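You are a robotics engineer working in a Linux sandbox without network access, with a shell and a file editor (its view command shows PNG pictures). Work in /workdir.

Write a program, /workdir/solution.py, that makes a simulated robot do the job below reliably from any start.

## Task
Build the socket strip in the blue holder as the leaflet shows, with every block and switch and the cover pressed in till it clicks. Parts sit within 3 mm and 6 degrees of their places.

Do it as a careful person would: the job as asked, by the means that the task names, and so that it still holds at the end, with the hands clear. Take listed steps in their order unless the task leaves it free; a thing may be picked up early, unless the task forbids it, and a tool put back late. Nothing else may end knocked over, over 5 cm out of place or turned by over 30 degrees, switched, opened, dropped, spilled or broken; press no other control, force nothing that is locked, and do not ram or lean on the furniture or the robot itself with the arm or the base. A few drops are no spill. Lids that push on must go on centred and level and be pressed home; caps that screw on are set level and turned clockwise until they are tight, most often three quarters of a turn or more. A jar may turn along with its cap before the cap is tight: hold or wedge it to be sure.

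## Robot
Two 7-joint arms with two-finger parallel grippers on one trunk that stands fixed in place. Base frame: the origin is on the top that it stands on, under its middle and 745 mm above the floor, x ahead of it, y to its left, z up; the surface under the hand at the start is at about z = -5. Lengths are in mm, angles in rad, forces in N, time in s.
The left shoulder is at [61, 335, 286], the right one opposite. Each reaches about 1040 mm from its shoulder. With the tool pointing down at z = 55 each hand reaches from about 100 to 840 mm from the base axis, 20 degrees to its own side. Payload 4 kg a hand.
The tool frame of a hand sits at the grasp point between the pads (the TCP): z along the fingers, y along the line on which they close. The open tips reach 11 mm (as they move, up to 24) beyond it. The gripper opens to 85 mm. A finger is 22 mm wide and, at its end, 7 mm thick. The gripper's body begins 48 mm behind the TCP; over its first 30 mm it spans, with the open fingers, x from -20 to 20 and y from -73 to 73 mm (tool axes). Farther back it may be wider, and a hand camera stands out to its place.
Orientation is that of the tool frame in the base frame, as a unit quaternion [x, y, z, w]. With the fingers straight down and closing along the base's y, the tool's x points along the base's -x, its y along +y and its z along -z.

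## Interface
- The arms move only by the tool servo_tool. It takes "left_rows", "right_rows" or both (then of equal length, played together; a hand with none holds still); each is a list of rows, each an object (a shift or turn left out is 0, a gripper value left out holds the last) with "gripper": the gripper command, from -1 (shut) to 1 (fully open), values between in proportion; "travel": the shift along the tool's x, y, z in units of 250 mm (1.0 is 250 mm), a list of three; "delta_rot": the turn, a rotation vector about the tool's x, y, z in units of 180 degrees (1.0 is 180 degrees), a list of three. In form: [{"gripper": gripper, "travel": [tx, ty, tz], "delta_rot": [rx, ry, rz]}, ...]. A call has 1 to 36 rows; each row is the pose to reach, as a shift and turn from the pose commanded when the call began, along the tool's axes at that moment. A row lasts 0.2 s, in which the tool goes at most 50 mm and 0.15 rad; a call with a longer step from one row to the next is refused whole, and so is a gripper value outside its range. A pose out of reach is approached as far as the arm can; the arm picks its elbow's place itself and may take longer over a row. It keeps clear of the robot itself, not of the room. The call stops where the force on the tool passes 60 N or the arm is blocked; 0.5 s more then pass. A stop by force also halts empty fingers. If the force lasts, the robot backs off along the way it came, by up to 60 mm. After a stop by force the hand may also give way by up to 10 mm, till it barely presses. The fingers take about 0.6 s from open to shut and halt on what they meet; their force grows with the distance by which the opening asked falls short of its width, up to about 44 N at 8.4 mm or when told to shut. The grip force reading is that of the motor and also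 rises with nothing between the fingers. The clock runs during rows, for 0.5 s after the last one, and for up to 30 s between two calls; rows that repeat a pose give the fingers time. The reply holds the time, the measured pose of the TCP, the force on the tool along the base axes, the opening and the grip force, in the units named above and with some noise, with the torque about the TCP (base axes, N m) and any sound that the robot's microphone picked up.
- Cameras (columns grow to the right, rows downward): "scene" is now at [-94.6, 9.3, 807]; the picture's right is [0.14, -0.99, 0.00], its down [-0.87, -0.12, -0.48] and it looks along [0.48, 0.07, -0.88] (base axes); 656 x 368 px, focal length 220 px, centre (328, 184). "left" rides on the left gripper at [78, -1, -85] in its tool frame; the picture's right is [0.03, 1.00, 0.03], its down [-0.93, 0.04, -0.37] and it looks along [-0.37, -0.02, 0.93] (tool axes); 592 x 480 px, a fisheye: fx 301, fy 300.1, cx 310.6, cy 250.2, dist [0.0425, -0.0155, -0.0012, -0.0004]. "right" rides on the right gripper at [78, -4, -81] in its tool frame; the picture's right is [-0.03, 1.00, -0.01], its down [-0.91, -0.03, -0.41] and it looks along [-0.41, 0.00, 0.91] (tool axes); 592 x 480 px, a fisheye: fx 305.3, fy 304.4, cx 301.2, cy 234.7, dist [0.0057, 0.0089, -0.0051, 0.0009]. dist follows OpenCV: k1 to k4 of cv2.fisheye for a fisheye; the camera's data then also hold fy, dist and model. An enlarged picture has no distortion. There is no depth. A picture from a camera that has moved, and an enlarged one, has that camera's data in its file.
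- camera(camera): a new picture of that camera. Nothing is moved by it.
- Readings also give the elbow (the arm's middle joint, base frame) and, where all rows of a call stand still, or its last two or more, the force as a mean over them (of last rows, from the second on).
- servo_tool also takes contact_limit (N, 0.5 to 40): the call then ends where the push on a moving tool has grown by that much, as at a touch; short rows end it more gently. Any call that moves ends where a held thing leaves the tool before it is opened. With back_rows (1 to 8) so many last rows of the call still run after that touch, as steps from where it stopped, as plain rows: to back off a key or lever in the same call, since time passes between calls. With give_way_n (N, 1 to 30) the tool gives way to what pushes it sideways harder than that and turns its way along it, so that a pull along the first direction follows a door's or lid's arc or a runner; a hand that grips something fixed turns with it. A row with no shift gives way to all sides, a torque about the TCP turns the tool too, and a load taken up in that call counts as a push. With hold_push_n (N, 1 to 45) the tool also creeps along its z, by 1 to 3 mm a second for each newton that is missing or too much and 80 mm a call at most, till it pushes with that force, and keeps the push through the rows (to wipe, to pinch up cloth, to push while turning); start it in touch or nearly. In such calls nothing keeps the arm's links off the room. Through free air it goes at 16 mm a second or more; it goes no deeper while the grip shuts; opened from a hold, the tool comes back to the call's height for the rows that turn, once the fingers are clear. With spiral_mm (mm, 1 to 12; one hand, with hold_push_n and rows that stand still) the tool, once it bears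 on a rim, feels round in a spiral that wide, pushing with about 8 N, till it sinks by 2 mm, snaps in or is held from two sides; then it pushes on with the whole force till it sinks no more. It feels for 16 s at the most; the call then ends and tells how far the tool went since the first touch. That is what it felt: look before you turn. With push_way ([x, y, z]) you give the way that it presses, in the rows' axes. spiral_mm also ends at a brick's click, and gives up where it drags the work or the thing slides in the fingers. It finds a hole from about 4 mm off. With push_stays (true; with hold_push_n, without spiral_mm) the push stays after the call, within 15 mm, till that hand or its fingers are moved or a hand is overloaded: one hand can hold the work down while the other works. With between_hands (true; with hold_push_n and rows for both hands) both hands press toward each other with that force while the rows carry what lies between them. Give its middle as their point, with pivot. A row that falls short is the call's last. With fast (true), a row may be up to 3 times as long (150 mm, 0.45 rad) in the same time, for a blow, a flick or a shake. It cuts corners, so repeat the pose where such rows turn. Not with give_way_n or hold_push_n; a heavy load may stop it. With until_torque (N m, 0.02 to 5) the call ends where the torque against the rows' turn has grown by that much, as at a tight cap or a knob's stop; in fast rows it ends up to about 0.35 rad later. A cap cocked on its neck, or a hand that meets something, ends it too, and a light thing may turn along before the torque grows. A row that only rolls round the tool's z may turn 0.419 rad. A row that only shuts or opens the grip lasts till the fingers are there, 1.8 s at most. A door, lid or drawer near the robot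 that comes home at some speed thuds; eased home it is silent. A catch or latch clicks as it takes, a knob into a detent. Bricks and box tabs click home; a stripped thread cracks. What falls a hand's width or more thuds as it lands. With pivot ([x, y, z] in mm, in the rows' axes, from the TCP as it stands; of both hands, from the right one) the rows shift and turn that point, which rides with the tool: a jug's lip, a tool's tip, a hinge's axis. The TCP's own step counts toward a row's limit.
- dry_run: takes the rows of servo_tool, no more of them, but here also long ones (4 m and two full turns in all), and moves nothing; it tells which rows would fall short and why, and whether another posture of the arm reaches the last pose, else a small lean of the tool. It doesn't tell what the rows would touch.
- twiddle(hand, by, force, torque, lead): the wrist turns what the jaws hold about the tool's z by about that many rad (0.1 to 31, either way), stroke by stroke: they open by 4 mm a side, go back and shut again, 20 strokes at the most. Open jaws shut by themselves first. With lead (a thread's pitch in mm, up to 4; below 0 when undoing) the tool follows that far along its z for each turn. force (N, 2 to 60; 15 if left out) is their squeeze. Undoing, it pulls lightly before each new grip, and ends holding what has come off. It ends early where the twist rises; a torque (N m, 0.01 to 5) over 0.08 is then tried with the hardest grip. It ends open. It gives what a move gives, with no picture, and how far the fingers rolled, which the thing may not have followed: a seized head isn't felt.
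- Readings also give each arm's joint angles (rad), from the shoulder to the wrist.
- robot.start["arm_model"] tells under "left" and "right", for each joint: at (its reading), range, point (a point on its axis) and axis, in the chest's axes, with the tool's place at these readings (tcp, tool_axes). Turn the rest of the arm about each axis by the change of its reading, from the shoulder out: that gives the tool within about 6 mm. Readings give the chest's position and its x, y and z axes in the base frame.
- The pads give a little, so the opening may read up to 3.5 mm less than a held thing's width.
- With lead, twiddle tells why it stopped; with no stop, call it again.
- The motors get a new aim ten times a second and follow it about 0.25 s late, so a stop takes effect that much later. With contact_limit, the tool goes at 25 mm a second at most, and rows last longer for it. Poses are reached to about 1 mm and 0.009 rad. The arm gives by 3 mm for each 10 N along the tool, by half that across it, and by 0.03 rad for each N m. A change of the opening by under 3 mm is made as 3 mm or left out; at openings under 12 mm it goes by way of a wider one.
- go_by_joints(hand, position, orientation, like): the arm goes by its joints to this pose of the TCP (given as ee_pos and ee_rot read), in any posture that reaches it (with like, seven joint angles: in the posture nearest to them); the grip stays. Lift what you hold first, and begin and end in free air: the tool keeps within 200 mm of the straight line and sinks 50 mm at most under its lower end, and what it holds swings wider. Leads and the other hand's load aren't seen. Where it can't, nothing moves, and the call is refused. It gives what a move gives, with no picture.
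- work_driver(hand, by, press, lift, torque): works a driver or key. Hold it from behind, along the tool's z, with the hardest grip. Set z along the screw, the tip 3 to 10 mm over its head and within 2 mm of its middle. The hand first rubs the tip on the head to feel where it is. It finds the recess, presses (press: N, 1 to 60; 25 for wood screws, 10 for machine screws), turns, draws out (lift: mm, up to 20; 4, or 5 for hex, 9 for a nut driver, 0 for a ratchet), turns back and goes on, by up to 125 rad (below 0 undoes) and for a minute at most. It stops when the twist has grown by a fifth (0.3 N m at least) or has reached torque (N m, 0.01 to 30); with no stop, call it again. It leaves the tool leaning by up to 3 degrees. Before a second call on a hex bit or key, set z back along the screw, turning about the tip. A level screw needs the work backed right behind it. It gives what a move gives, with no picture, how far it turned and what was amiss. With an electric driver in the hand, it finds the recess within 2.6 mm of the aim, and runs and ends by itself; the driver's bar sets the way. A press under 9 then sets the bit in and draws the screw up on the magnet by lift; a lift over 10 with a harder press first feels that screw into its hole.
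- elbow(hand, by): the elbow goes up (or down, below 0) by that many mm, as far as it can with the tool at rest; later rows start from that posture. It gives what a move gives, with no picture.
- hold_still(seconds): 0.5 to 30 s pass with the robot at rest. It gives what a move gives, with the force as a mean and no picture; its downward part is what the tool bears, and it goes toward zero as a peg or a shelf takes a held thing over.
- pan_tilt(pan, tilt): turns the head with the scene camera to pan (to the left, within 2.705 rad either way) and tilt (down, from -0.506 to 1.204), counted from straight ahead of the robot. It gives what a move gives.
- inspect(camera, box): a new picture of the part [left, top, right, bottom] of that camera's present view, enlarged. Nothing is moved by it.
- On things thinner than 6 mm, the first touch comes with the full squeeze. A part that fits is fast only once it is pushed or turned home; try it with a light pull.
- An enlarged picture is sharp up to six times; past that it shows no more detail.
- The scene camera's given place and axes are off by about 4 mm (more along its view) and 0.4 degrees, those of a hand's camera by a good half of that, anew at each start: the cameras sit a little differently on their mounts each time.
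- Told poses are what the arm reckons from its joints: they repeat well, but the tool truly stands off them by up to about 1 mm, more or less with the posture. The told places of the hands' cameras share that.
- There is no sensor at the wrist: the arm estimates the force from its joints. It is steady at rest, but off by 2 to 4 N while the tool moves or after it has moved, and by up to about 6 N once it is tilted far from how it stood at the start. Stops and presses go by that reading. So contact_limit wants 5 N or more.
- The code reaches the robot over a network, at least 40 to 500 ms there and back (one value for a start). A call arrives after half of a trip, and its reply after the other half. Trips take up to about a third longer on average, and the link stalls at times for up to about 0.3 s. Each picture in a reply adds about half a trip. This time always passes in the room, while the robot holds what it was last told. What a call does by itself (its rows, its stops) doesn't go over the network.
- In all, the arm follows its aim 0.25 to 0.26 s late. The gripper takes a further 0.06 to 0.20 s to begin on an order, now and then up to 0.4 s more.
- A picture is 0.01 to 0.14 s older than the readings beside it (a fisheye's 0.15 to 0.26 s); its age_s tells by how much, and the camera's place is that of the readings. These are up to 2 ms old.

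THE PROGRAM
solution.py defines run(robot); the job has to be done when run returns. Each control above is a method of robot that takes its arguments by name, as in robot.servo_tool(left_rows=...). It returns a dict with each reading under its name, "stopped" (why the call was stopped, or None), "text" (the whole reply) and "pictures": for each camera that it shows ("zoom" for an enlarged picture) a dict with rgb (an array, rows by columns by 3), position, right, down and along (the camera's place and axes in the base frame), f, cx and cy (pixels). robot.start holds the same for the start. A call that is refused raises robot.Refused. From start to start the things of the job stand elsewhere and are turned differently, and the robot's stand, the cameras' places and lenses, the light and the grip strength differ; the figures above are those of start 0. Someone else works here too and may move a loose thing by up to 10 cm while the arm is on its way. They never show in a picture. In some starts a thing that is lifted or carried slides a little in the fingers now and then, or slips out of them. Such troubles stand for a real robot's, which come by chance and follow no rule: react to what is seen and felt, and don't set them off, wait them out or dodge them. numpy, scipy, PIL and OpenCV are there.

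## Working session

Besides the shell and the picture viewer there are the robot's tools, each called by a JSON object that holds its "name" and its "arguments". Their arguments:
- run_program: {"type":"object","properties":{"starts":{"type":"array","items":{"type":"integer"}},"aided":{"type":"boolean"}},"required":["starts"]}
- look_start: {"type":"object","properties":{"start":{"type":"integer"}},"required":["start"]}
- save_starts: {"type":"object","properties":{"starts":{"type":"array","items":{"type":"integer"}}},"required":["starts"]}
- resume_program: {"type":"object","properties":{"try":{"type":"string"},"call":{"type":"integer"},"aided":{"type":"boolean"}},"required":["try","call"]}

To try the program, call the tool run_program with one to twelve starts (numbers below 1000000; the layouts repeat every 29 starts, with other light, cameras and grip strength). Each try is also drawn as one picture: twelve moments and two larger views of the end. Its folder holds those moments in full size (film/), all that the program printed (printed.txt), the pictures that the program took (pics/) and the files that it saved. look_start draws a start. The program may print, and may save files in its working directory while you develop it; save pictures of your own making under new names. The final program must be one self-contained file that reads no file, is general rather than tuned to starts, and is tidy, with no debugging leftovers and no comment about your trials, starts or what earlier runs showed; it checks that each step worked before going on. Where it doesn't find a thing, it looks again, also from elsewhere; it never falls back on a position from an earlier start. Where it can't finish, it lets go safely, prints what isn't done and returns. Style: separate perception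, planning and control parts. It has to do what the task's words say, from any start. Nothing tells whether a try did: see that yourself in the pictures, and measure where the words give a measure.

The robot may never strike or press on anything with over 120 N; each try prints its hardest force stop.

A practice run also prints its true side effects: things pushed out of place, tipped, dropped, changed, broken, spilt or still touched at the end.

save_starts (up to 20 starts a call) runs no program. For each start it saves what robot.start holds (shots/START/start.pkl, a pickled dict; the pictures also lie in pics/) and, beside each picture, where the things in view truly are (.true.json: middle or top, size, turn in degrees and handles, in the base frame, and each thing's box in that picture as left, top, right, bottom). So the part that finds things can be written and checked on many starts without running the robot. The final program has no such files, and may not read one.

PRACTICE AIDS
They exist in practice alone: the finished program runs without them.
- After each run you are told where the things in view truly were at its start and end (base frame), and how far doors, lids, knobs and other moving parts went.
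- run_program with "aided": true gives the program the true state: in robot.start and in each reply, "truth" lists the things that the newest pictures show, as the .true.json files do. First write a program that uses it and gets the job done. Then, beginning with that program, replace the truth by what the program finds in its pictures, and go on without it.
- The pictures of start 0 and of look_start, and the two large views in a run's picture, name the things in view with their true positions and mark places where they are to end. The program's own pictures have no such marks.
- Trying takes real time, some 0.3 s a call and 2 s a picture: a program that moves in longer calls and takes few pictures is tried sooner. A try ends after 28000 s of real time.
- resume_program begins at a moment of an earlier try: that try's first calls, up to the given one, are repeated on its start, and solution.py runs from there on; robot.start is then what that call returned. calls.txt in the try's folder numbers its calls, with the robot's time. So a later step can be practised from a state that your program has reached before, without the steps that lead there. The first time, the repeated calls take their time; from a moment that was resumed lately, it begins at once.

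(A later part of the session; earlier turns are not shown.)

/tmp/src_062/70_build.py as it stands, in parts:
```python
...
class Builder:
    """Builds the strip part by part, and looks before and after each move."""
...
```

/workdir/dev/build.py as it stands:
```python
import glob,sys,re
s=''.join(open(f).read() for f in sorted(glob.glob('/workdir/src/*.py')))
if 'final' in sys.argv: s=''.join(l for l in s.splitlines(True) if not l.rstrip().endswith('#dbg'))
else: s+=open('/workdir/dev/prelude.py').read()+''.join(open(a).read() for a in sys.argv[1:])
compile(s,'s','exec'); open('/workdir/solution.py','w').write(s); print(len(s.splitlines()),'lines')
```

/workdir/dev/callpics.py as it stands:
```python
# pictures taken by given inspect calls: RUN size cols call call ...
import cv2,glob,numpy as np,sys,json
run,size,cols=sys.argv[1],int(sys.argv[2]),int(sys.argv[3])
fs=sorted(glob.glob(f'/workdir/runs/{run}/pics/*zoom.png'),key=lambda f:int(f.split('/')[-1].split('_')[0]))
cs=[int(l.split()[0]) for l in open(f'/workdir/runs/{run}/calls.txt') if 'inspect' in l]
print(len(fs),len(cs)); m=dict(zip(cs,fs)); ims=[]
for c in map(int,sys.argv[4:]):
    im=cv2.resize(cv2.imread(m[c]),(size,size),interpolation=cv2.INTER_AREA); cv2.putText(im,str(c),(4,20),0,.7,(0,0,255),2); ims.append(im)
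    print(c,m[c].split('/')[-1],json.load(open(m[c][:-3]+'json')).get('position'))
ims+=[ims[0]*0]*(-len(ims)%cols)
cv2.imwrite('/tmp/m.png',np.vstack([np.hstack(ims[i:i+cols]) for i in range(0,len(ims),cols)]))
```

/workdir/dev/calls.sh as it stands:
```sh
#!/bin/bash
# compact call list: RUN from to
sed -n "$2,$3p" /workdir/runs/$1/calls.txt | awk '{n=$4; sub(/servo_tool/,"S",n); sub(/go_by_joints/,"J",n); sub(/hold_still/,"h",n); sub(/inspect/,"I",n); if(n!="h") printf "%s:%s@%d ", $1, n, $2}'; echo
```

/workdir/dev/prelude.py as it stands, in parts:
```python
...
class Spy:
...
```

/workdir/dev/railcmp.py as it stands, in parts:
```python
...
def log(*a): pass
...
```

View /tmp/m.png

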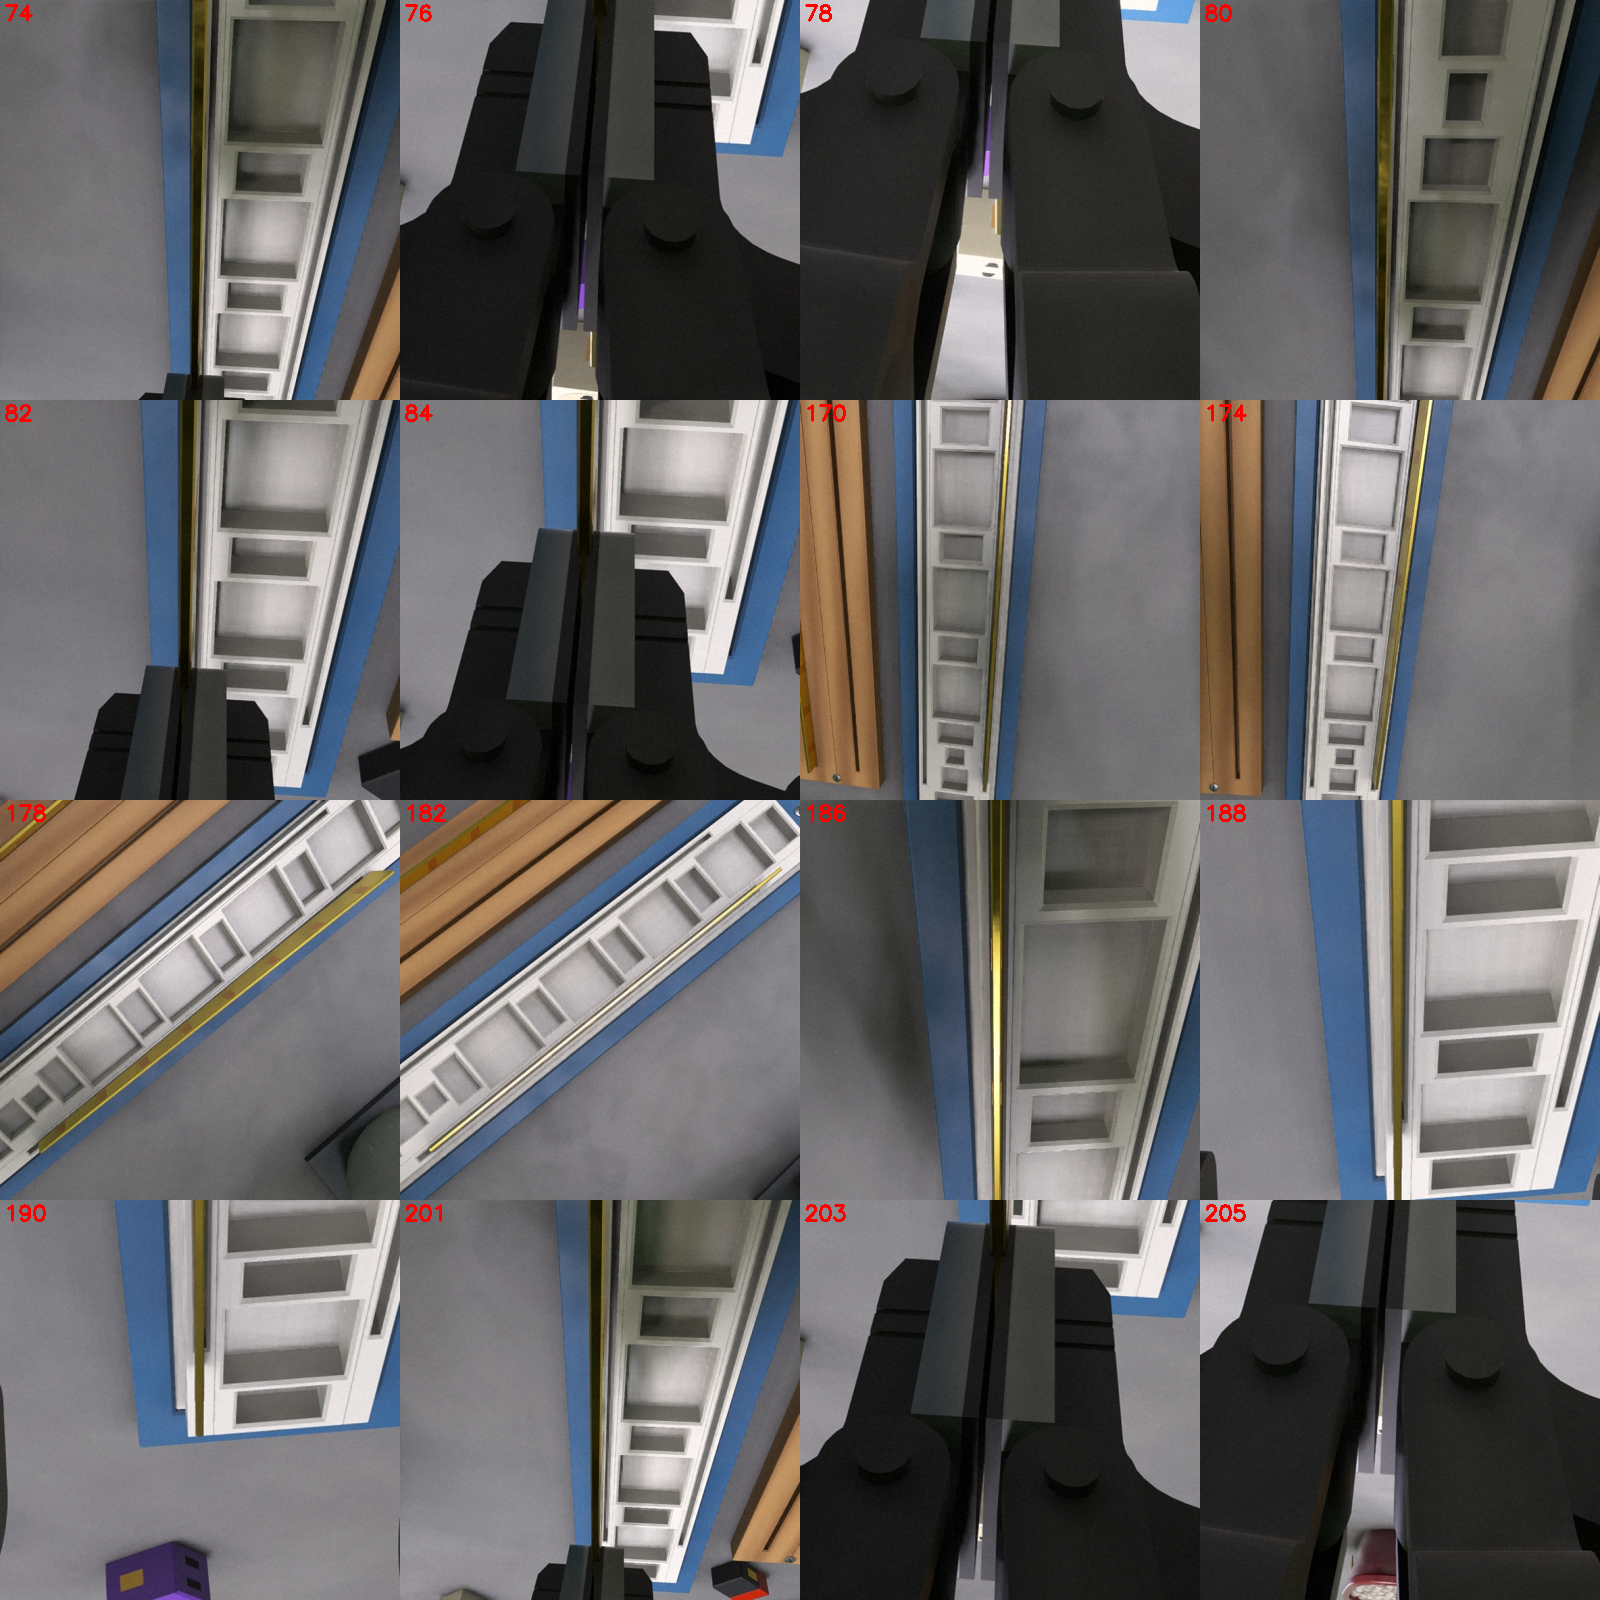

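```bash
cd /workdir && bash dev/calls.sh 063_start166 40 170;  bash dev/calls.sh 063_start168 440 760
```

```text
40:J@98 42:I@100 43:J@130 44:S@132 45:S@133 46:S@135 47:S@137 48:S@139 49:S@141 50:S@143 51:S@144 52:J@153 53:S@154 55:I@156 56:J@165 57:S@166 59:I@168 61:I@169 63:I@171 65:I@172 66:S@174 67:S@176 68:S@178 69:S@179 70:S@180 71:S@181 72:S@182 73:S@184 74:S@185 75:S@187 76:J@192 77:J@198 79:I@200 80:J@209 82:I@211 83:J@214 85:I@215 86:J@226 88:I@227 89:J@229 90:J@233 92:I@235 93:J@247 95:I@248 96:J@253 98:I@255 99:J@265 101:I@266 102:J@269 104:I@271 105:J@287 106:S@288 108:I@289 110:I@291 112:I@293 114:I@294 115:S@296 116:S@297 117:S@299 118:S@301 119:S@302 120:S@303 121:J@308 122:J@313 124:I@314 125:J@324 127:I@326 128:J@330 130:I@332 131:J@339 133:I@340 134:J@342 135:J@348 137:I@349 138:J@359 140:I@361 141:J@364 143:I@365 144:J@375 146:I@377 147:J@380 149:I@382 150:J@391 151:S@393 153:I@395 154:J@398 155:S@399 157:I@401 158:J@403 159:S@404 161:I@405 162:J@408 163:S@409 165:I@410 166:J@444 167:J@450 169:I@451 170:J@460 
440:S@798 441:J@809 442:S@810 444:I@811 445:S@813 446:S@814 447:S@816 448:S@817 449:S@818 450:S@820 451:S@821 452:S@823 453:J@828 455:I@829 457:I@830 458:S@832 459:S@834 460:S@835 461:S@836 462:S@837 463:S@839 464:S@855 465:S@856 466:S@857 467:S@859 468:J@861 470:I@863 471:J@872 473:I@873 474:J@876 476:I@878 477:J@888 479:I@889 480:J@891 481:J@895 483:I@897 484:J@909 486:I@910 487:J@915 489:I@916 490:J@926 492:I@927 493:J@930 495:I@932 496:J@945 497:S@946 499:I@948 500:J@950 501:S@951 503:I@952 504:J@955 505:S@956 507:I@957 508:J@963 509:S@964 511:I@965 512:J@992 513:S@993 515:I@994 516:S@995 517:S@996 518:S@998 519:S@999 520:S@1000 521:S@1001 522:S@1003 523:S@1004 524:J@1007 526:I@1008 527:S@1010 528:S@1012 529:S@1013 530:S@1014 531:J@1017 532:S@1018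 533:S@1020 534:S@1021 535:S@1022 536:S@1023 537:S@1024 538:S@1026 539:J@1032 540:J@1036 542:I@1038 543:J@1048 545:I@1049 546:J@1053 548:I@1055 549:J@1062 551:I@1063 552:J@1064 553:J@1070 555:I@1072 556:J@1081 558:I@1082 559:J@1085 561:I@1086 562:J@1096 564:I@1098 565:J@1101 567:I@1102 568:J@1119 569:S@1120 571:I@1121 572:J@1127 573:J@1133 575:I@1134 576:J@1143 578:I@1145 579:J@1147 581:I@1149 582:J@1157 584:I@1158 585:J@1160 586:J@1164 588:I@1166 589:J@1176 591:I@1178 592:J@1181 594:I@1182 595:J@1191 597:I@1193 598:J@1195 600:I@1196 601:J@1211 602:S@1212 604:I@1213 605:J@1215 606:S@1215 608:I@1217 609:J@1219 610:S@1220 612:I@1221 613:J@1225 614:S@1226 616:I@1227 617:J@1243 618:S@1244 620:I@1246 621:J@1248 622:S@1248 624:I@1250 625:J@1253 626:S@1254 628:I@1255 629:J@1269 630:S@1269 632:I@1271 633:J@1274 634:S@1274 636:I@1276 637:J@1278 638:S@1279 640:I@1280 641:J@1285 642:S@1286 644:I@1287 645:J@1315 646:S@1316 648:I@1317 649:S@1319 650:S@1320 651:S@1322 652:S@1323 653:S@1324 654:S@1326 655:J@1330 656:J@1336 658:I@1337 659:J@1347 661:I@1348 662:J@1353 664:I@1354 665:J@1363 667:I@1364 668:J@1366 669:J@1372 671:I@1373 672:J@1384 674:I@1385 675:J@1389 677:I@1390 678:J@1401 680:I@1402 681:J@1405 683:I@1407 684:J@1421 685:S@1422 687:I@1423 688:J@1426 689:S@1427 691:I@1428 692:J@1430 693:S@1431 695:I@1432 696:J@1438 697:S@1439 699:I@1440 700:J@1456 701:S@1457 703:I@1458 704:J@1460 705:S@1461 707:I@1462 708:J@1465 709:S@1466 711:I@1467 712:J@1482 713:S@1483 715:I@1484 716:J@1486 717:S@1487 719:I@1488 720:J@1490 721:S@1491 723:I@1492 724:J@1498 725:S@1499 727:I@1500 728:J@1529 729:S@1530 731:I@1531 732:S@1533 733:S@1534 734:S@1536 735:S@1538 736:S@1539 737:J@1543 739:I@1544 740:S@1545 741:J@1550 742:S@1551 743:S@1553 744:S@1554 745:S@1556 746:J@1562 747:J@1567 749:I@1569 750:J@1578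 752:I@1579 753:J@1583 755:I@1584 756:J@1591 758:I@1592 759:J@1594 760:J@1599 
```

```bash
cd /workdir; python dev/callpics.py 063_start166 400 4 59 61 63 65 108 110 112 114 153 157 161 165 | tail -12 | tr '\n' ';'
```

```text
59 074_zoom.png [394.9, 134.4, 180.6];61 076_zoom.png [394.9, 134.4, 180.6];63 078_zoom.png [394.9, 134.4, 180.6];65 080_zoom.png [394.9, 134.4, 180.6];108 131_zoom.png [398.5, 171.4, 208.0];110 133_zoom.png [398.4, 171.4, 208.0];112 135_zoom.png [398.4, 171.4, 208.0];114 137_zoom.png [398.4, 171.5, 208.0];153 181_zoom.png [306.0, 195.7, 338.9];157 186_zoom.png [434.5, 150.7, 281.6];161 190_zoom.png [486.6, 262.5, 281.0];165 194_zoom.png [368.5, 332.1, 339.2];
```

View /tmp/m.png

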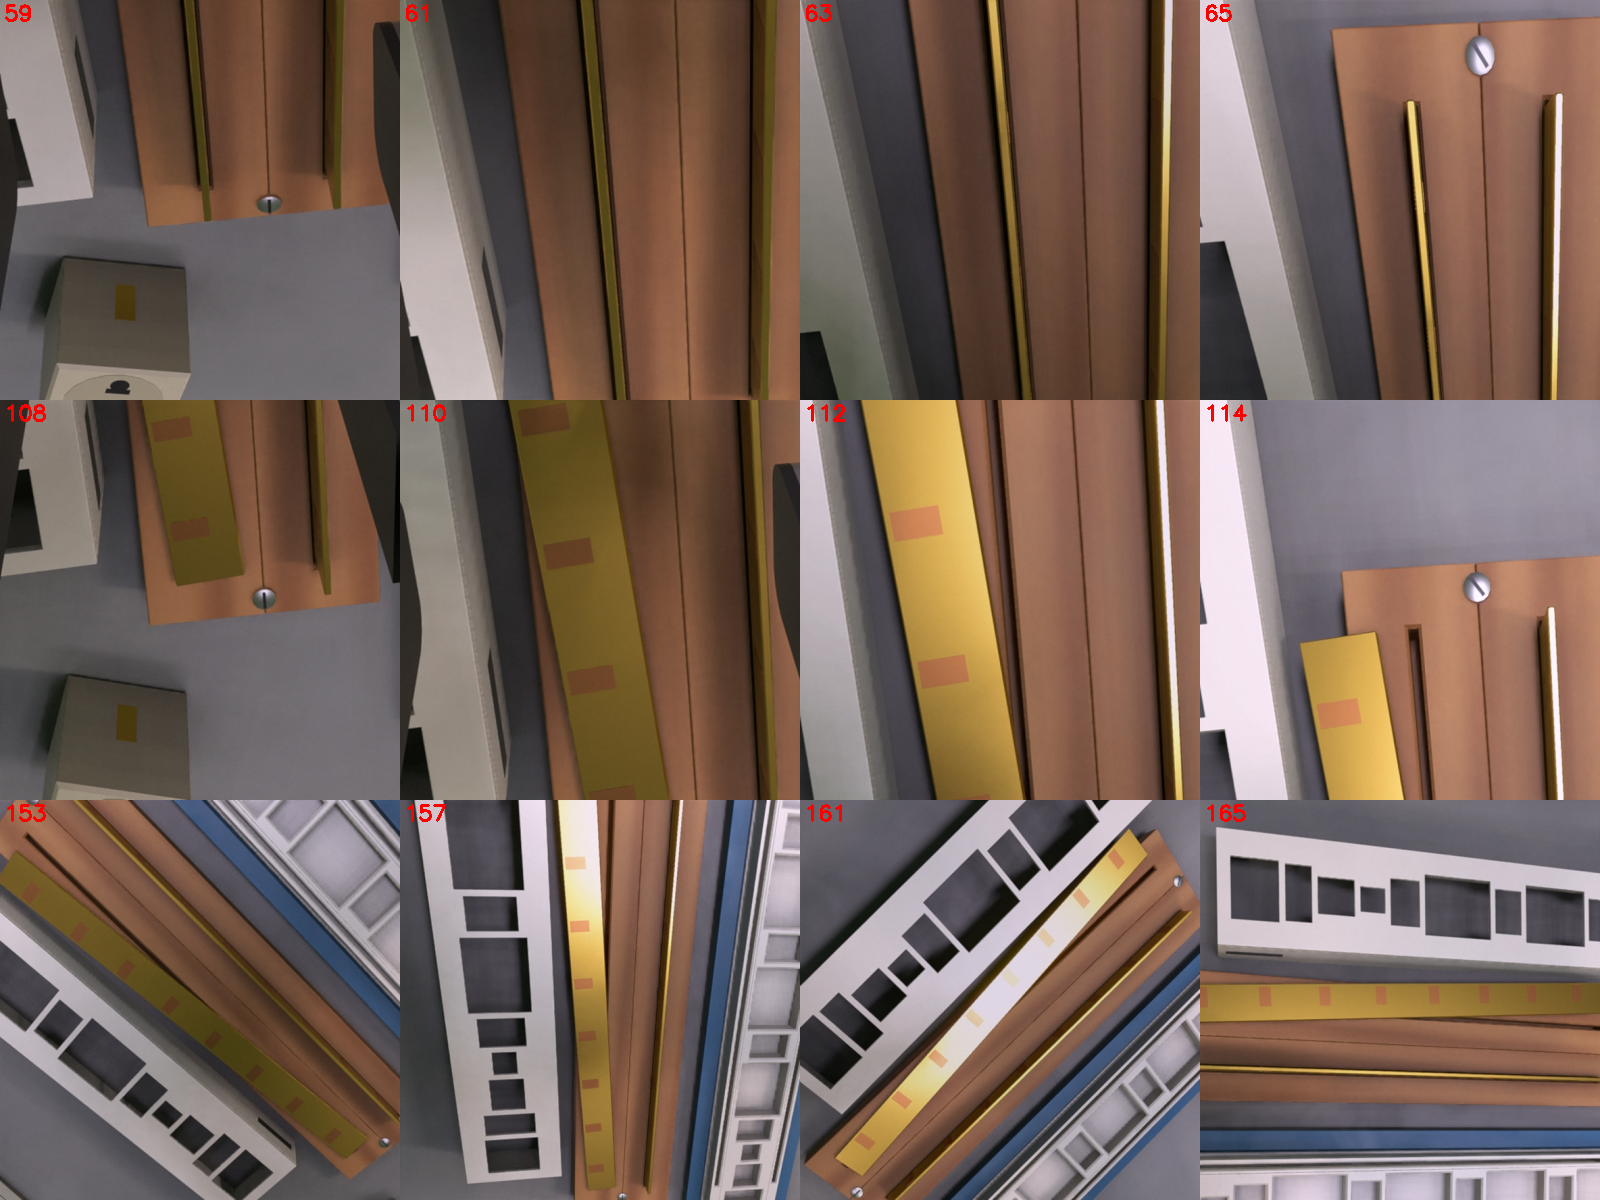

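```bash
cd /workdir && python dev/callpics.py 063_start168 400 4 455 457 499 503 507 511 515 526 | tail -8 | tr '\n' ';'
```

```text
455 498_zoom.png [262.5, 277.5, 205.4];457 500_zoom.png [262.5, 277.5, 205.4];499 544_zoom.png [240.1, 97.7, 341.7];503 548_zoom.png [311.9, 97.4, 341.3];507 552_zoom.png [375.0, 231.4, 341.8];511 556_zoom.png [177.4, 232.0, 342.3];515 561_zoom.png [184.6, 177.6, 198.7];526 572_zoom.png [543.8, 210.3, 212.4];
```

View /tmp/m.png

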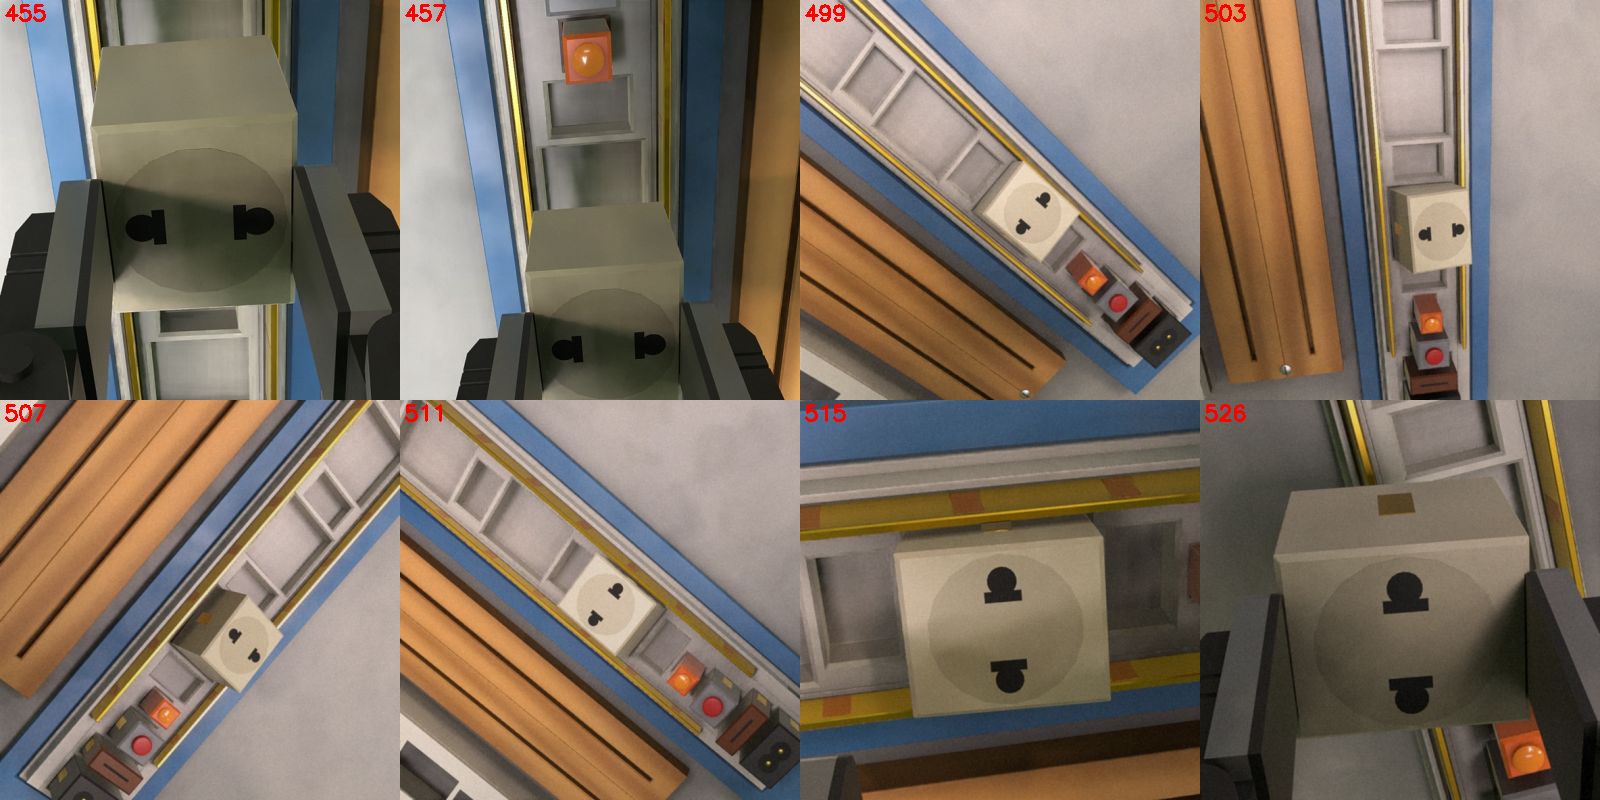

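```bash
cd /workdir && cat > dev/exp_stop.py <<'EOF'

_old_getattr = Spy.__getattr__
def _verbose(s, k):
    f = _old_getattr(s, k)
    def g(**kw):
        if Spy.n > 560: raise s.r.Refused('enough')
        r = f(**kw)
        if k == 'servo_tool':
            side = 'left' if 'left_rows' in kw else 'right'
            log('   s', side[0], len(kw[side + '_rows']), {a: b for a, b in kw.items() if 'rows' not in a and a != 'push_way'}, r[side + '_ee_pos'], r[side + '_wrist_force'], r[side + '_width'])
        return r
    return g
Spy.__getattr__ = _verbose
Builder.withdraw = lambda self: None
EOF
python dev/build.py dev/exp_stop.py
```

```text
2445 lines
```

{"name": "run_program", "arguments": {"starts": [168,174]}}

```text
start 168: the program ran to its end; ended at 1038 s after 561 calls; force stops 0; side effects: ps socket7 is still touched; picture: runs/064_start168/film.png
truly, at the start (base frame, mm): brass contact rail middle [338.0, 142.0, 14.0], turned -90.0 degrees; brass contact rail middle [373.0, 142.0, 14.0], turned -90.0 degrees; mains connector middle [145.0, 360.0, 11.0], turned -174.0 degrees; fuse carrier middle [298.0, -251.0, 6.0], turned -178.0 degrees; overload breaker middle [336.0, -170.0, 9.0], turned -125.0 degrees; pilot lamp middle [183.0, -8.0, 6.0], turned -86.0 degrees; red rocker switch middle [518.0, 153.0, 8.0], turned 108.0 degrees; outlet block middle [478.0, -230.0, 17.0], turned -132.0 degrees; yellow rocker switch middle [511.0, -42.0, 8.0], turned 50.0 degrees; outlet block middle [397.0, -131.0, 17.0], turned -30.0 degrees; green rocker switch middle [323.0, -86.0, 8.0], turned -130.0 degrees; outlet block middle [178.0, -143.0, 17.0], turned -116.0 degrees; blue rocker switch middle [457.0, -303.0, 8.0], turned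 69.0 degrees; outlet block middle [386.0, -280.0, 17.0], turned 67.0 degrees; charger block middle [237.0, -335.0, 10.0], turned -66.0 degrees; socket strip cover middle [430.0, 108.0, 17.0], turned -90.0 degrees
truly, at the end (base frame, mm): brass contact rail middle [292.0, 142.0, 18.0], turned -90.0 degrees; brass contact rail middle [246.0, 141.0, 18.0], turned -90.0 degrees; mains connector middle [269.0, 311.0, 25.0], turned 90.0 degrees; fuse carrier middle [269.0, 288.0, 25.0], turned -90.0 degrees; overload breaker middle [269.0, 268.0, 27.0], turned 91.0 degrees; pilot lamp middle [269.0, 248.0, 25.0], turned -90.0 degrees; red rocker switch middle [518.0, 153.0, 8.0], turned 108.0 degrees; outlet block middle [269.0, 198.0, 25.0], turned -90.0 degrees; yellow rocker switch middle [511.0, -42.0, 8.0], turned 50.0 degrees; outlet block middle [269.0, 134.0, 30.0], turned -90.0 degrees; green rocker switch middle [323.0, -86.0, 8.0], turned -130.0 degrees; outlet block middle [178.0, -143.0, 17.0], turned -116.0 degrees; blue rocker switch middle [457.0, -303.0, 8.0], turned 69.0 degrees; outlet block middle [386.0, -280.0, 17.0], turned 67.0 degrees; charger block middle [237.0, -335.0, 10.0], turned -66.0 degrees; socket strip cover middle [430.0, 108.0, 17.0], turned -90.0 degrees
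Stopped: enough.
Not done: outlet, outlet, outlet, charger, red switch, yellow switch, green switch, blue switch, cover.

start 174: the program ran to its end; ended at 1116 s after 561 calls; force stops 0; side effects: the hand isn't clear of ps socket7; picture: runs/064_start174/film.png
truly, at the start (base frame, mm): brass contact rail middle [342.0, 380.0, 8.0], turned -92.0 degrees; brass contact rail middle [374.0, 379.0, 8.0], turned -92.0 degrees; mains connector middle [399.0, 567.0, 5.0], turned -165.0 degrees; fuse carrier middle [393.0, 150.0, 0.0], turned -99.0 degrees; overload breaker middle [470.0, 101.0, 3.0], turned -153.0 degrees; pilot lamp middle [485.0, -109.0, 0.0], turned -103.0 degrees; red rocker switch middle [334.0, 207.0, 2.0], turned -47.0 degrees; outlet block middle [68.0, 111.0, 11.0], turned -10.0 degrees; yellow rocker switch middle [379.0, -64.0, 2.0], turned -51.0 degrees; outlet block middle [148.0, -165.0, 11.0], turned -98.0 degrees; green rocker switch middle [400.0, -137.0, 2.0], turned 53.0 degrees; outlet block middle [133.0, 141.0, 11.0], turned -52.0 degrees; blue rocker switch middle [465.0, 8.0, 2.0], turned 140.0 degrees; outlet block middle [225.0, -19.0, 11.0], turned -11.0 degrees; charger block middle [222.0, 77.0, 4.0], turned 39.0 degrees; socket strip cover middle [460.0, 321.0, 10.0], turned -88.0 degrees
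truly, at the end (base frame, mm): brass contact rail middle [292.0, 383.0, 12.0], turned -92.0 degrees; brass contact rail middle [250.0, 384.0, 12.0], turned 88.0 degrees; mains connector middle [277.0, 537.0, 18.0], turned -92.0 degrees; fuse carrier middle [277.0, 517.0, 18.0], turned -92.0 degrees; overload breaker middle [276.0, 499.0, 19.0], turned -92.0 degrees; pilot lamp middle [275.0, 480.0, 18.0], turned 88.0 degrees; red rocker switch middle [334.0, 207.0, 2.0], turned -47.0 degrees; outlet block middle [68.0, 111.0, 11.0], turned -10.0 degrees; yellow rocker switch middle [379.0, -64.0, 2.0], turned -51.0 degrees; outlet block middle [273.0, 434.0, 25.0], turned -92.0 degrees; green rocker switch middle [400.0, -137.0, 2.0], turned 53.0 degrees; outlet block middle [133.0, 141.0, 11.0], turned -52.0 degrees; blue rocker switch middle [465.0, 8.0, 2.0], turned 140.0 degrees; outlet block middle [225.0, -19.0, 11.0], turned -11.0 degrees; charger block middle [222.0, 77.0, 4.0], turned 39.0 degrees; socket strip cover middle [460.0, 321.0, 10.0], turned -88.0 degrees
Stopped: enough.
Not done: outlet, outlet, outlet, outlet, charger, red switch, yellow switch, green switch, blue switch, cover.
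```

```bash
cd /workdir; grep -v "keep" runs/064_start174/log.txt | awk -F'[c\\]]' '$2>=58 && $2<=106' | cut -c1-190; echo; grep -v "keep" runs/064_start168/log.txt | awk '/-- outlet/{f=1} f' | head -34 | cut -c1-190
```

```text
[169 115 c63] confirm rail 3 0.94 [-0.21  1.53  0.  ] 0.2 False at [374.12 379.79   7.23]
[170 116 c64]    s l 1 {} [374.4, 370.1, 112.1] [0.4, -1.4, -0.1] 12.8
[172 117 c65]    s l 4 {} [373.6, 371.3, 69.8] [-1.2, -1.7, 1.9] 12.8
[174 118 c66]    s l 8 {'contact_limit': 10.0} [373.8, 371.6, 34.4] [-0.3, -0.6, -1.0] 12.8
[176 119 c67]    s l 2 {} [373.5, 371.6, 34.6] [-0.7, -0.2, -1.0] 13.2
[177 119 c68]    s l 2 {} [373.7, 371.4, 34.8] [-0.3, -0.5, -1.1] 12.8
[178 120 c69]    s l 2 {} [373.6, 371.5, 34.8] [-0.1, 0.0, -1.0] 12.8
[179 121 c70]    s l 1 {} [373.6, 371.5, 34.8] [0.0, 0.0, -1.0] 2.0
[179 121 c70] grip 1.88 2.0
[181 122 c71]    s l 5 {} [373.6, 372.1, 112.6] [0.5, -0.6, -2.1] 2.0
[191 134 c78] hold [(0.77, [-0.0, -0.0, -0.0], 0.0), (0.81, [-0.3, -0.3, -0.6], -0.1)]
[196 142 c84] base 3 0.71 [0.29 0.47 0.  ] -92.35 at [271.45 382.73  11.64]
[198 143 c85]    s l 3 {} [251.4, 392.1, 86.8] [2.5, -1.3, -1.1] 2.0
[200 145 c86]    s l 8 {'contact_limit': 10.0} [251.6, 391.8, 52.2] [0.3, -0.6, 0.9] 2.0
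[202 148 c87]    s l 7 {} [251.3, 391.3, 39.3] [0.8, 1.0, 1.1] 2.0
[202 148 c87] insert 11.08 1.08 [-0.02 -0.51  1.21]
[204 153 c88]    s l 1 {} [251.2, 391.3, 39.4] [1.0, 1.0, 1.6] 12.8
[206 154 c89]    s l 5 {} [251.6, 392.0, 111.9] [1.1, -2.7, -1.7] 12.8
[206 154 c89] -- rail
[206 154 c89] press left 20.0 [10.29  0.   13.27]
[208 155 c91]    s l 1 {} [250.9, 381.9, 111.8] [-0.9, -1.5, -1.7] 0.0
[210 156 c92]    s l 2 {} [249.8, 381.5, 93.6] [1.3, -0.7, -0.7] 0.0
[212 158 c93]    s l 7 {'contact_limit': 10.0} [250.2, 381.4, 59.0] [2.0, -0.1, 1.4] 0.0
[214 159 c94]    s l 5 {'hold_push_n': 8} [250.4, 381.5, 53.5] [2.1, -0.2, 0.8] 0.0
[214 159 c94] push 8 [250.4 381.5  53.5] [2.1, -0.2, 0.8] False [ 0.16 -0.02]
[215 160 c95]    s l 5 {'hold_push_n': 12} [250.8, 381.7, 46.5] [0.5, 0.7, 11.2] 0.0
[215 160 c95] push 12 [250.8 381.7  46.5] [0.5, 0.7, 11.2] False [-0.24 -0.27]
[217 162 c96]    s l 5 {'hold_push_n': 16} [250.9, 381.7, 46.4] [0.5, 0.7, 17.4] 0.0
[217 162 c96] push 16 [250.9 381.7  46.4] [0.5, 0.7, 17.4] False [-0.4  -0.28]
[219 163 c97]    s l 5 {'hold_push_n': 20} [250.9, 381.6, 46.3] [0.4, 2.2, 17.9] 0.0
[219 163 c97] push 20 [250.9 381.6  46.3] [0.4, 2.2, 17.9] False [-0.41 -0.18]
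[221 165 c98]    s l 5 {'hold_push_n': 24} [250.2, 381.7, 46.4] [1.5, 1.1, 24.0] 0.0
[221 165 c98] push 24 [250.2 381.7  46.4] [1.5, 1.1, 24.0] False [ 0.27 -0.31]
[223 167 c99]    s l 6 {} [249.9, 381.1, 84.2] [1.2, -1.8, -1.2] 0.0
[224 168 c100]    s l 2 {} [250.3, 381.3, 112.4] [0.4, -1.1, -1.6] 0.0
[224 168 c100] proud -0.69
[224 168 c100] -- rail
[224 173 c100] route rail 52.01 2 [('l', 10, 2, 7, 342, 380), ('l', 10, 2, 7, 292, 382)]
[233 178 c102]    s l 1 {} [342.6, 383.8, 112.8] [-0.5, 0.9, -1.6] 45.1

[912 741 c486] -- outlet
[912 747 c486] route outlet 39.69 4 [('r', 0, 33, 2, 478, -229), ('r', 0, 33, 2, 269, 197)]
[923 753 c488]    s r 1 {} [478.5, -228.9, 118.9] [-2.2, 1.0, 1.5] 45.1
[924 755 c490] faces [(0.82, 0.64, 0), (0.73, 0.73, 180), (0.56, 0.57, 90)]
[924 755 c490] confirm outlet 1 0.78 [-0.28 -1.13  0.  ] 0.26 True at [ 478.06 -230.19   17.26]
[926 756 c491]    s r 1 {} [478.5, -228.9, 118.9] [-2.2, 1.0, 1.5] 42.0
[927 757 c492]    s r 4 {} [477.9, -230.5, 80.3] [-0.5, 0.4, 2.4] 42.0
[929 759 c493]    s r 7 {'contact_limit': 10.0} [477.6, -230.5, 45.6] [-0.9, 0.6, 2.1] 42.0
[930 759 c494]    s r 2 {} [479.0, -230.5, 45.8] [-1.4, 0.4, 1.1] 42.0
[931 760 c495]    s r 2 {} [477.3, -229.8, 45.8] [-0.6, 1.0, 0.4] 42.0
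[932 761 c496]    s r 2 {} [477.9, -230.0, 46.7] [0.4, -0.2, 0.7] 42.0
[933 762 c497]    s r 1 {} [477.9, -229.9, 46.7] [0.2, -0.2, 1.1] 32.9
[933 762 c497] grip 32.85 32.9
[935 763 c498]    s r 5 {} [478.4, -229.6, 119.7] [-1.3, 0.8, -0.9] 32.9
[939 768 c501] hold [(0.88, [0.6, -0.0, -0.2], 0.1), (0.79, [0.7, -0.0, -0.4], 0.1)]
[941 770 c503] base 1 0.5 [ 0.08  0.25 -0.  ] -89.73 at [269.36 141.66  18.6 ]
[942 771 c504]    s r 2 {} [269.0, 196.7, 104.3] [-0.5, -0.4, -0.1] 32.9
[944 774 c505]    s r 8 {'contact_limit': 10.0} [269.2, 196.9, 68.9] [-0.5, -0.5, -0.1] 32.9
[946 776 c506]    s r 5 {} [269.2, 197.3, 62.8] [-0.5, -2.3, 7.4] 32.9
[946 776 c506] insert 12.12 5.12 [0.1  0.13 9.  ]
[947 777 c507]    s r 1 {} [269.2, 197.3, 62.8] [0.3, -0.1, 1.5] 32.9
[948 778 c508]    s r 1 {} [269.2, 197.3, 62.7] [0.3, -0.3, 0.8] 42.3
[949 779 c509]    s r 4 {} [269.3, 196.8, 118.8] [-1.1, 0.3, 1.1] 42.3
[949 779 c509] -- outlet
[949 779 c509] press left 0.0 [ 0.    0.   17.58]
[963 788 c512]    s l 1 {} [269.1, 197.9, 118.6] [1.3, 0.4, -2.7] 0.0
[964 789 c514] base 1 0.58 [-1.13 -0.15 -0.  ] -90.12 at [268.23 141.51  18.6 ]
[965 790 c515]    s l 2 {} [268.2, 197.6, 115.3] [1.4, -1.3, 0.6] 0.0
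[968 791 c516]    s l 8 {'contact_limit': 10.0} [268.6, 197.6, 79.7] [1.0, -0.1, -0.2] 0.0
[968 792 c517]    s l 2 {} [268.2, 197.9, 80.5] [2.8, -1.7, -1.1] 0.0
[970 793 c518]    s l 2 {} [268.5, 197.0, 80.3] [2.0, -1.1, -1.7] 0.0
[970 793 c519]    s l 2 {} [268.4, 197.1, 80.3] [1.9, -1.1, -1.6] 0.0
[972 795 c520]    s l 5 {'hold_push_n': 8} [268.6, 197.4, 72.8] [-0.8, -2.6, 5.9] 0.0
[972 795 c520] push 8 [268.6 197.4  72.8] [-0.8, -2.6, 5.9] False [-0.22  0.12]
```

```bash
cd /workdir && cat > solution.py <<'EOF'
import pickle
def run(robot):
    s = robot.start
    print(s['stopped'], s.get('heard'))
    for side in ('left', 'right'):
        print(side, s[side + '_ee_pos'], s[side + '_ee_rot'], s[side + '_wrist_force'], s[side + '_wrist_torque'], s[side + '_width'])
    side = min(('left', 'right'), key=lambda x: s[x + '_ee_pos'][2])
    r = robot.inspect(camera=side, box=[160, 160, 460, 460])
    pickle.dump(r.get('truth'), open('truth.pkl', 'wb'))
    robot.camera(camera=side)
EOF
```

```text
(no output)
```

{"name": "resume_program", "arguments": {"try": "063_start168", "call": 463, "aided": true}}

```text
start 168: the program ran to its end; ended at 835 s after 2 calls; force stops 0; side effects: ps socket7 is still touched; picture: runs/065_start168/film.png
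truly, at the start (base frame, mm): brass contact rail middle [338.0, 142.0, 14.0], turned -90.0 degrees; brass contact rail middle [373.0, 142.0, 14.0], turned -90.0 degrees; mains connector middle [145.0, 360.0, 11.0], turned -174.0 degrees; fuse carrier middle [298.0, -251.0, 6.0], turned -178.0 degrees; overload breaker middle [336.0, -170.0, 9.0], turned -125.0 degrees; pilot lamp middle [183.0, -8.0, 6.0], turned -86.0 degrees; red rocker switch middle [518.0, 153.0, 8.0], turned 108.0 degrees; outlet block middle [478.0, -230.0, 17.0], turned -132.0 degrees; yellow rocker switch middle [511.0, -42.0, 8.0], turned 50.0 degrees; outlet block middle [397.0, -131.0, 17.0], turned -30.0 degrees; green rocker switch middle [323.0, -86.0, 8.0], turned -130.0 degrees; outlet block middle [178.0, -143.0, 17.0], turned -116.0 degrees; blue rocker switch middle [457.0, -303.0, 8.0], turned 69.0 degrees; outlet block middle [386.0, -280.0, 17.0], turned 67.0 degrees; charger block middle [237.0, -335.0, 10.0], turned -66.0 degrees; socket strip cover middle [430.0, 108.0, 17.0], turned -90.0 degrees
truly, at the end (base frame, mm): brass contact rail middle [246.0, 142.0, 18.0], turned -90.0 degrees; brass contact rail middle [292.0, 142.0, 18.0], turned -90.0 degrees; mains connector middle [269.0, 312.0, 26.0], turned 90.0 degrees; fuse carrier middle [270.0, 289.0, 25.0], turned 90.0 degrees; overload breaker middle [270.0, 269.0, 31.0], turned 90.0 degrees; pilot lamp middle [269.0, 249.0, 25.0], turned -90.0 degrees; red rocker switch middle [518.0, 153.0, 8.0], turned 108.0 degrees; outlet block middle [478.0, -230.0, 17.0], turned -132.0 degrees; yellow rocker switch middle [511.0, -42.0, 8.0], turned 50.0 degrees; outlet block middle [269.0, 196.0, 32.0], turned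 90.0 degrees; green rocker switch middle [323.0, -86.0, 8.0], turned -130.0 degrees; outlet block middle [178.0, -143.0, 17.0], turned -116.0 degrees; blue rocker switch middle [457.0, -303.0, 8.0], turned 69.0 degrees; outlet block middle [386.0, -280.0, 17.0], turned 67.0 degrees; charger block middle [237.0, -335.0, 10.0], turned -66.0 degrees; socket strip cover middle [430.0, 108.0, 17.0], turned -90.0 degrees
None None
left [185.8, 585.3, 337.7] [0.981, 0.038, 0.115, 0.153] [2.5, -0.8, -2.7] [0.1, 0.25, 0.04] 0.0
right [269.7, 188.0, 67.9] [0.704, 0.703, 0.074, -0.074] [-2.3, -3.1, 18.7] [-0.44, -0.15, 0.25] 32.9
```

{"name": "resume_program", "arguments": {"try": "063_start174", "call": 89, "aided": true}}

```text
start 174: the program ran to its end; ended at 211 s after 2 calls; force stops 0; side effects: ps rail0 is still touched; picture: runs/066_start174/film.png
truly, at the start (base frame, mm): brass contact rail middle [342.0, 380.0, 8.0], turned -92.0 degrees; brass contact rail middle [374.0, 379.0, 8.0], turned -92.0 degrees; mains connector middle [399.0, 567.0, 5.0], turned -165.0 degrees; fuse carrier middle [393.0, 150.0, 0.0], turned -99.0 degrees; overload breaker middle [470.0, 101.0, 3.0], turned -153.0 degrees; pilot lamp middle [485.0, -109.0, 0.0], turned -103.0 degrees; red rocker switch middle [334.0, 207.0, 2.0], turned -47.0 degrees; outlet block middle [68.0, 111.0, 11.0], turned -10.0 degrees; yellow rocker switch middle [379.0, -64.0, 2.0], turned -51.0 degrees; outlet block middle [148.0, -165.0, 11.0], turned -98.0 degrees; green rocker switch middle [400.0, -137.0, 2.0], turned 53.0 degrees; outlet block middle [133.0, 141.0, 11.0], turned -52.0 degrees; blue rocker switch middle [465.0, 8.0, 2.0], turned 140.0 degrees; outlet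 block middle [225.0, -19.0, 11.0], turned -11.0 degrees; charger block middle [222.0, 77.0, 4.0], turned 39.0 degrees; socket strip cover middle [460.0, 321.0, 10.0], turned -88.0 degrees
truly, at the end (base frame, mm): brass contact rail middle [250.0, 378.0, 30.0], turned 88.0 degrees; brass contact rail middle [374.0, 379.0, 8.0], turned -92.0 degrees; mains connector middle [399.0, 567.0, 5.0], turned -165.0 degrees; fuse carrier middle [393.0, 150.0, 0.0], turned -99.0 degrees; overload breaker middle [470.0, 101.0, 3.0], turned -153.0 degrees; pilot lamp middle [485.0, -109.0, 0.0], turned -103.0 degrees; red rocker switch middle [334.0, 207.0, 2.0], turned -47.0 degrees; outlet block middle [68.0, 111.0, 11.0], turned -10.0 degrees; yellow rocker switch middle [379.0, -64.0, 2.0], turned -51.0 degrees; outlet block middle [148.0, -165.0, 11.0], turned -98.0 degrees; green rocker switch middle [400.0, -137.0, 2.0], turned 53.0 degrees; outlet block middle [133.0, 141.0, 11.0], turned -52.0 degrees; blue rocker switch middle [465.0, 8.0, 2.0], turned 140.0 degrees; outlet block middle [225.0, -19.0, 11.0], turned -11.0 degrees; charger block middle [222.0, 77.0, 4.0], turned 39.0 degrees; socket strip cover middle [460.0, 321.0, 10.0], turned -88.0 degrees
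None None
left [250.2, 384.9, 56.4] [0.711, 0.682, -0.126, 0.119] [2.4, -0.8, -1.6] [0.11, 0.3, -0.03] 2.0
right [242.3, -563.0, 340.2] [0.976, -0.05, 0.092, -0.191] [0.4, -0.1, 1.6] [-0.07, 0.17, 0.08] 85.1
```

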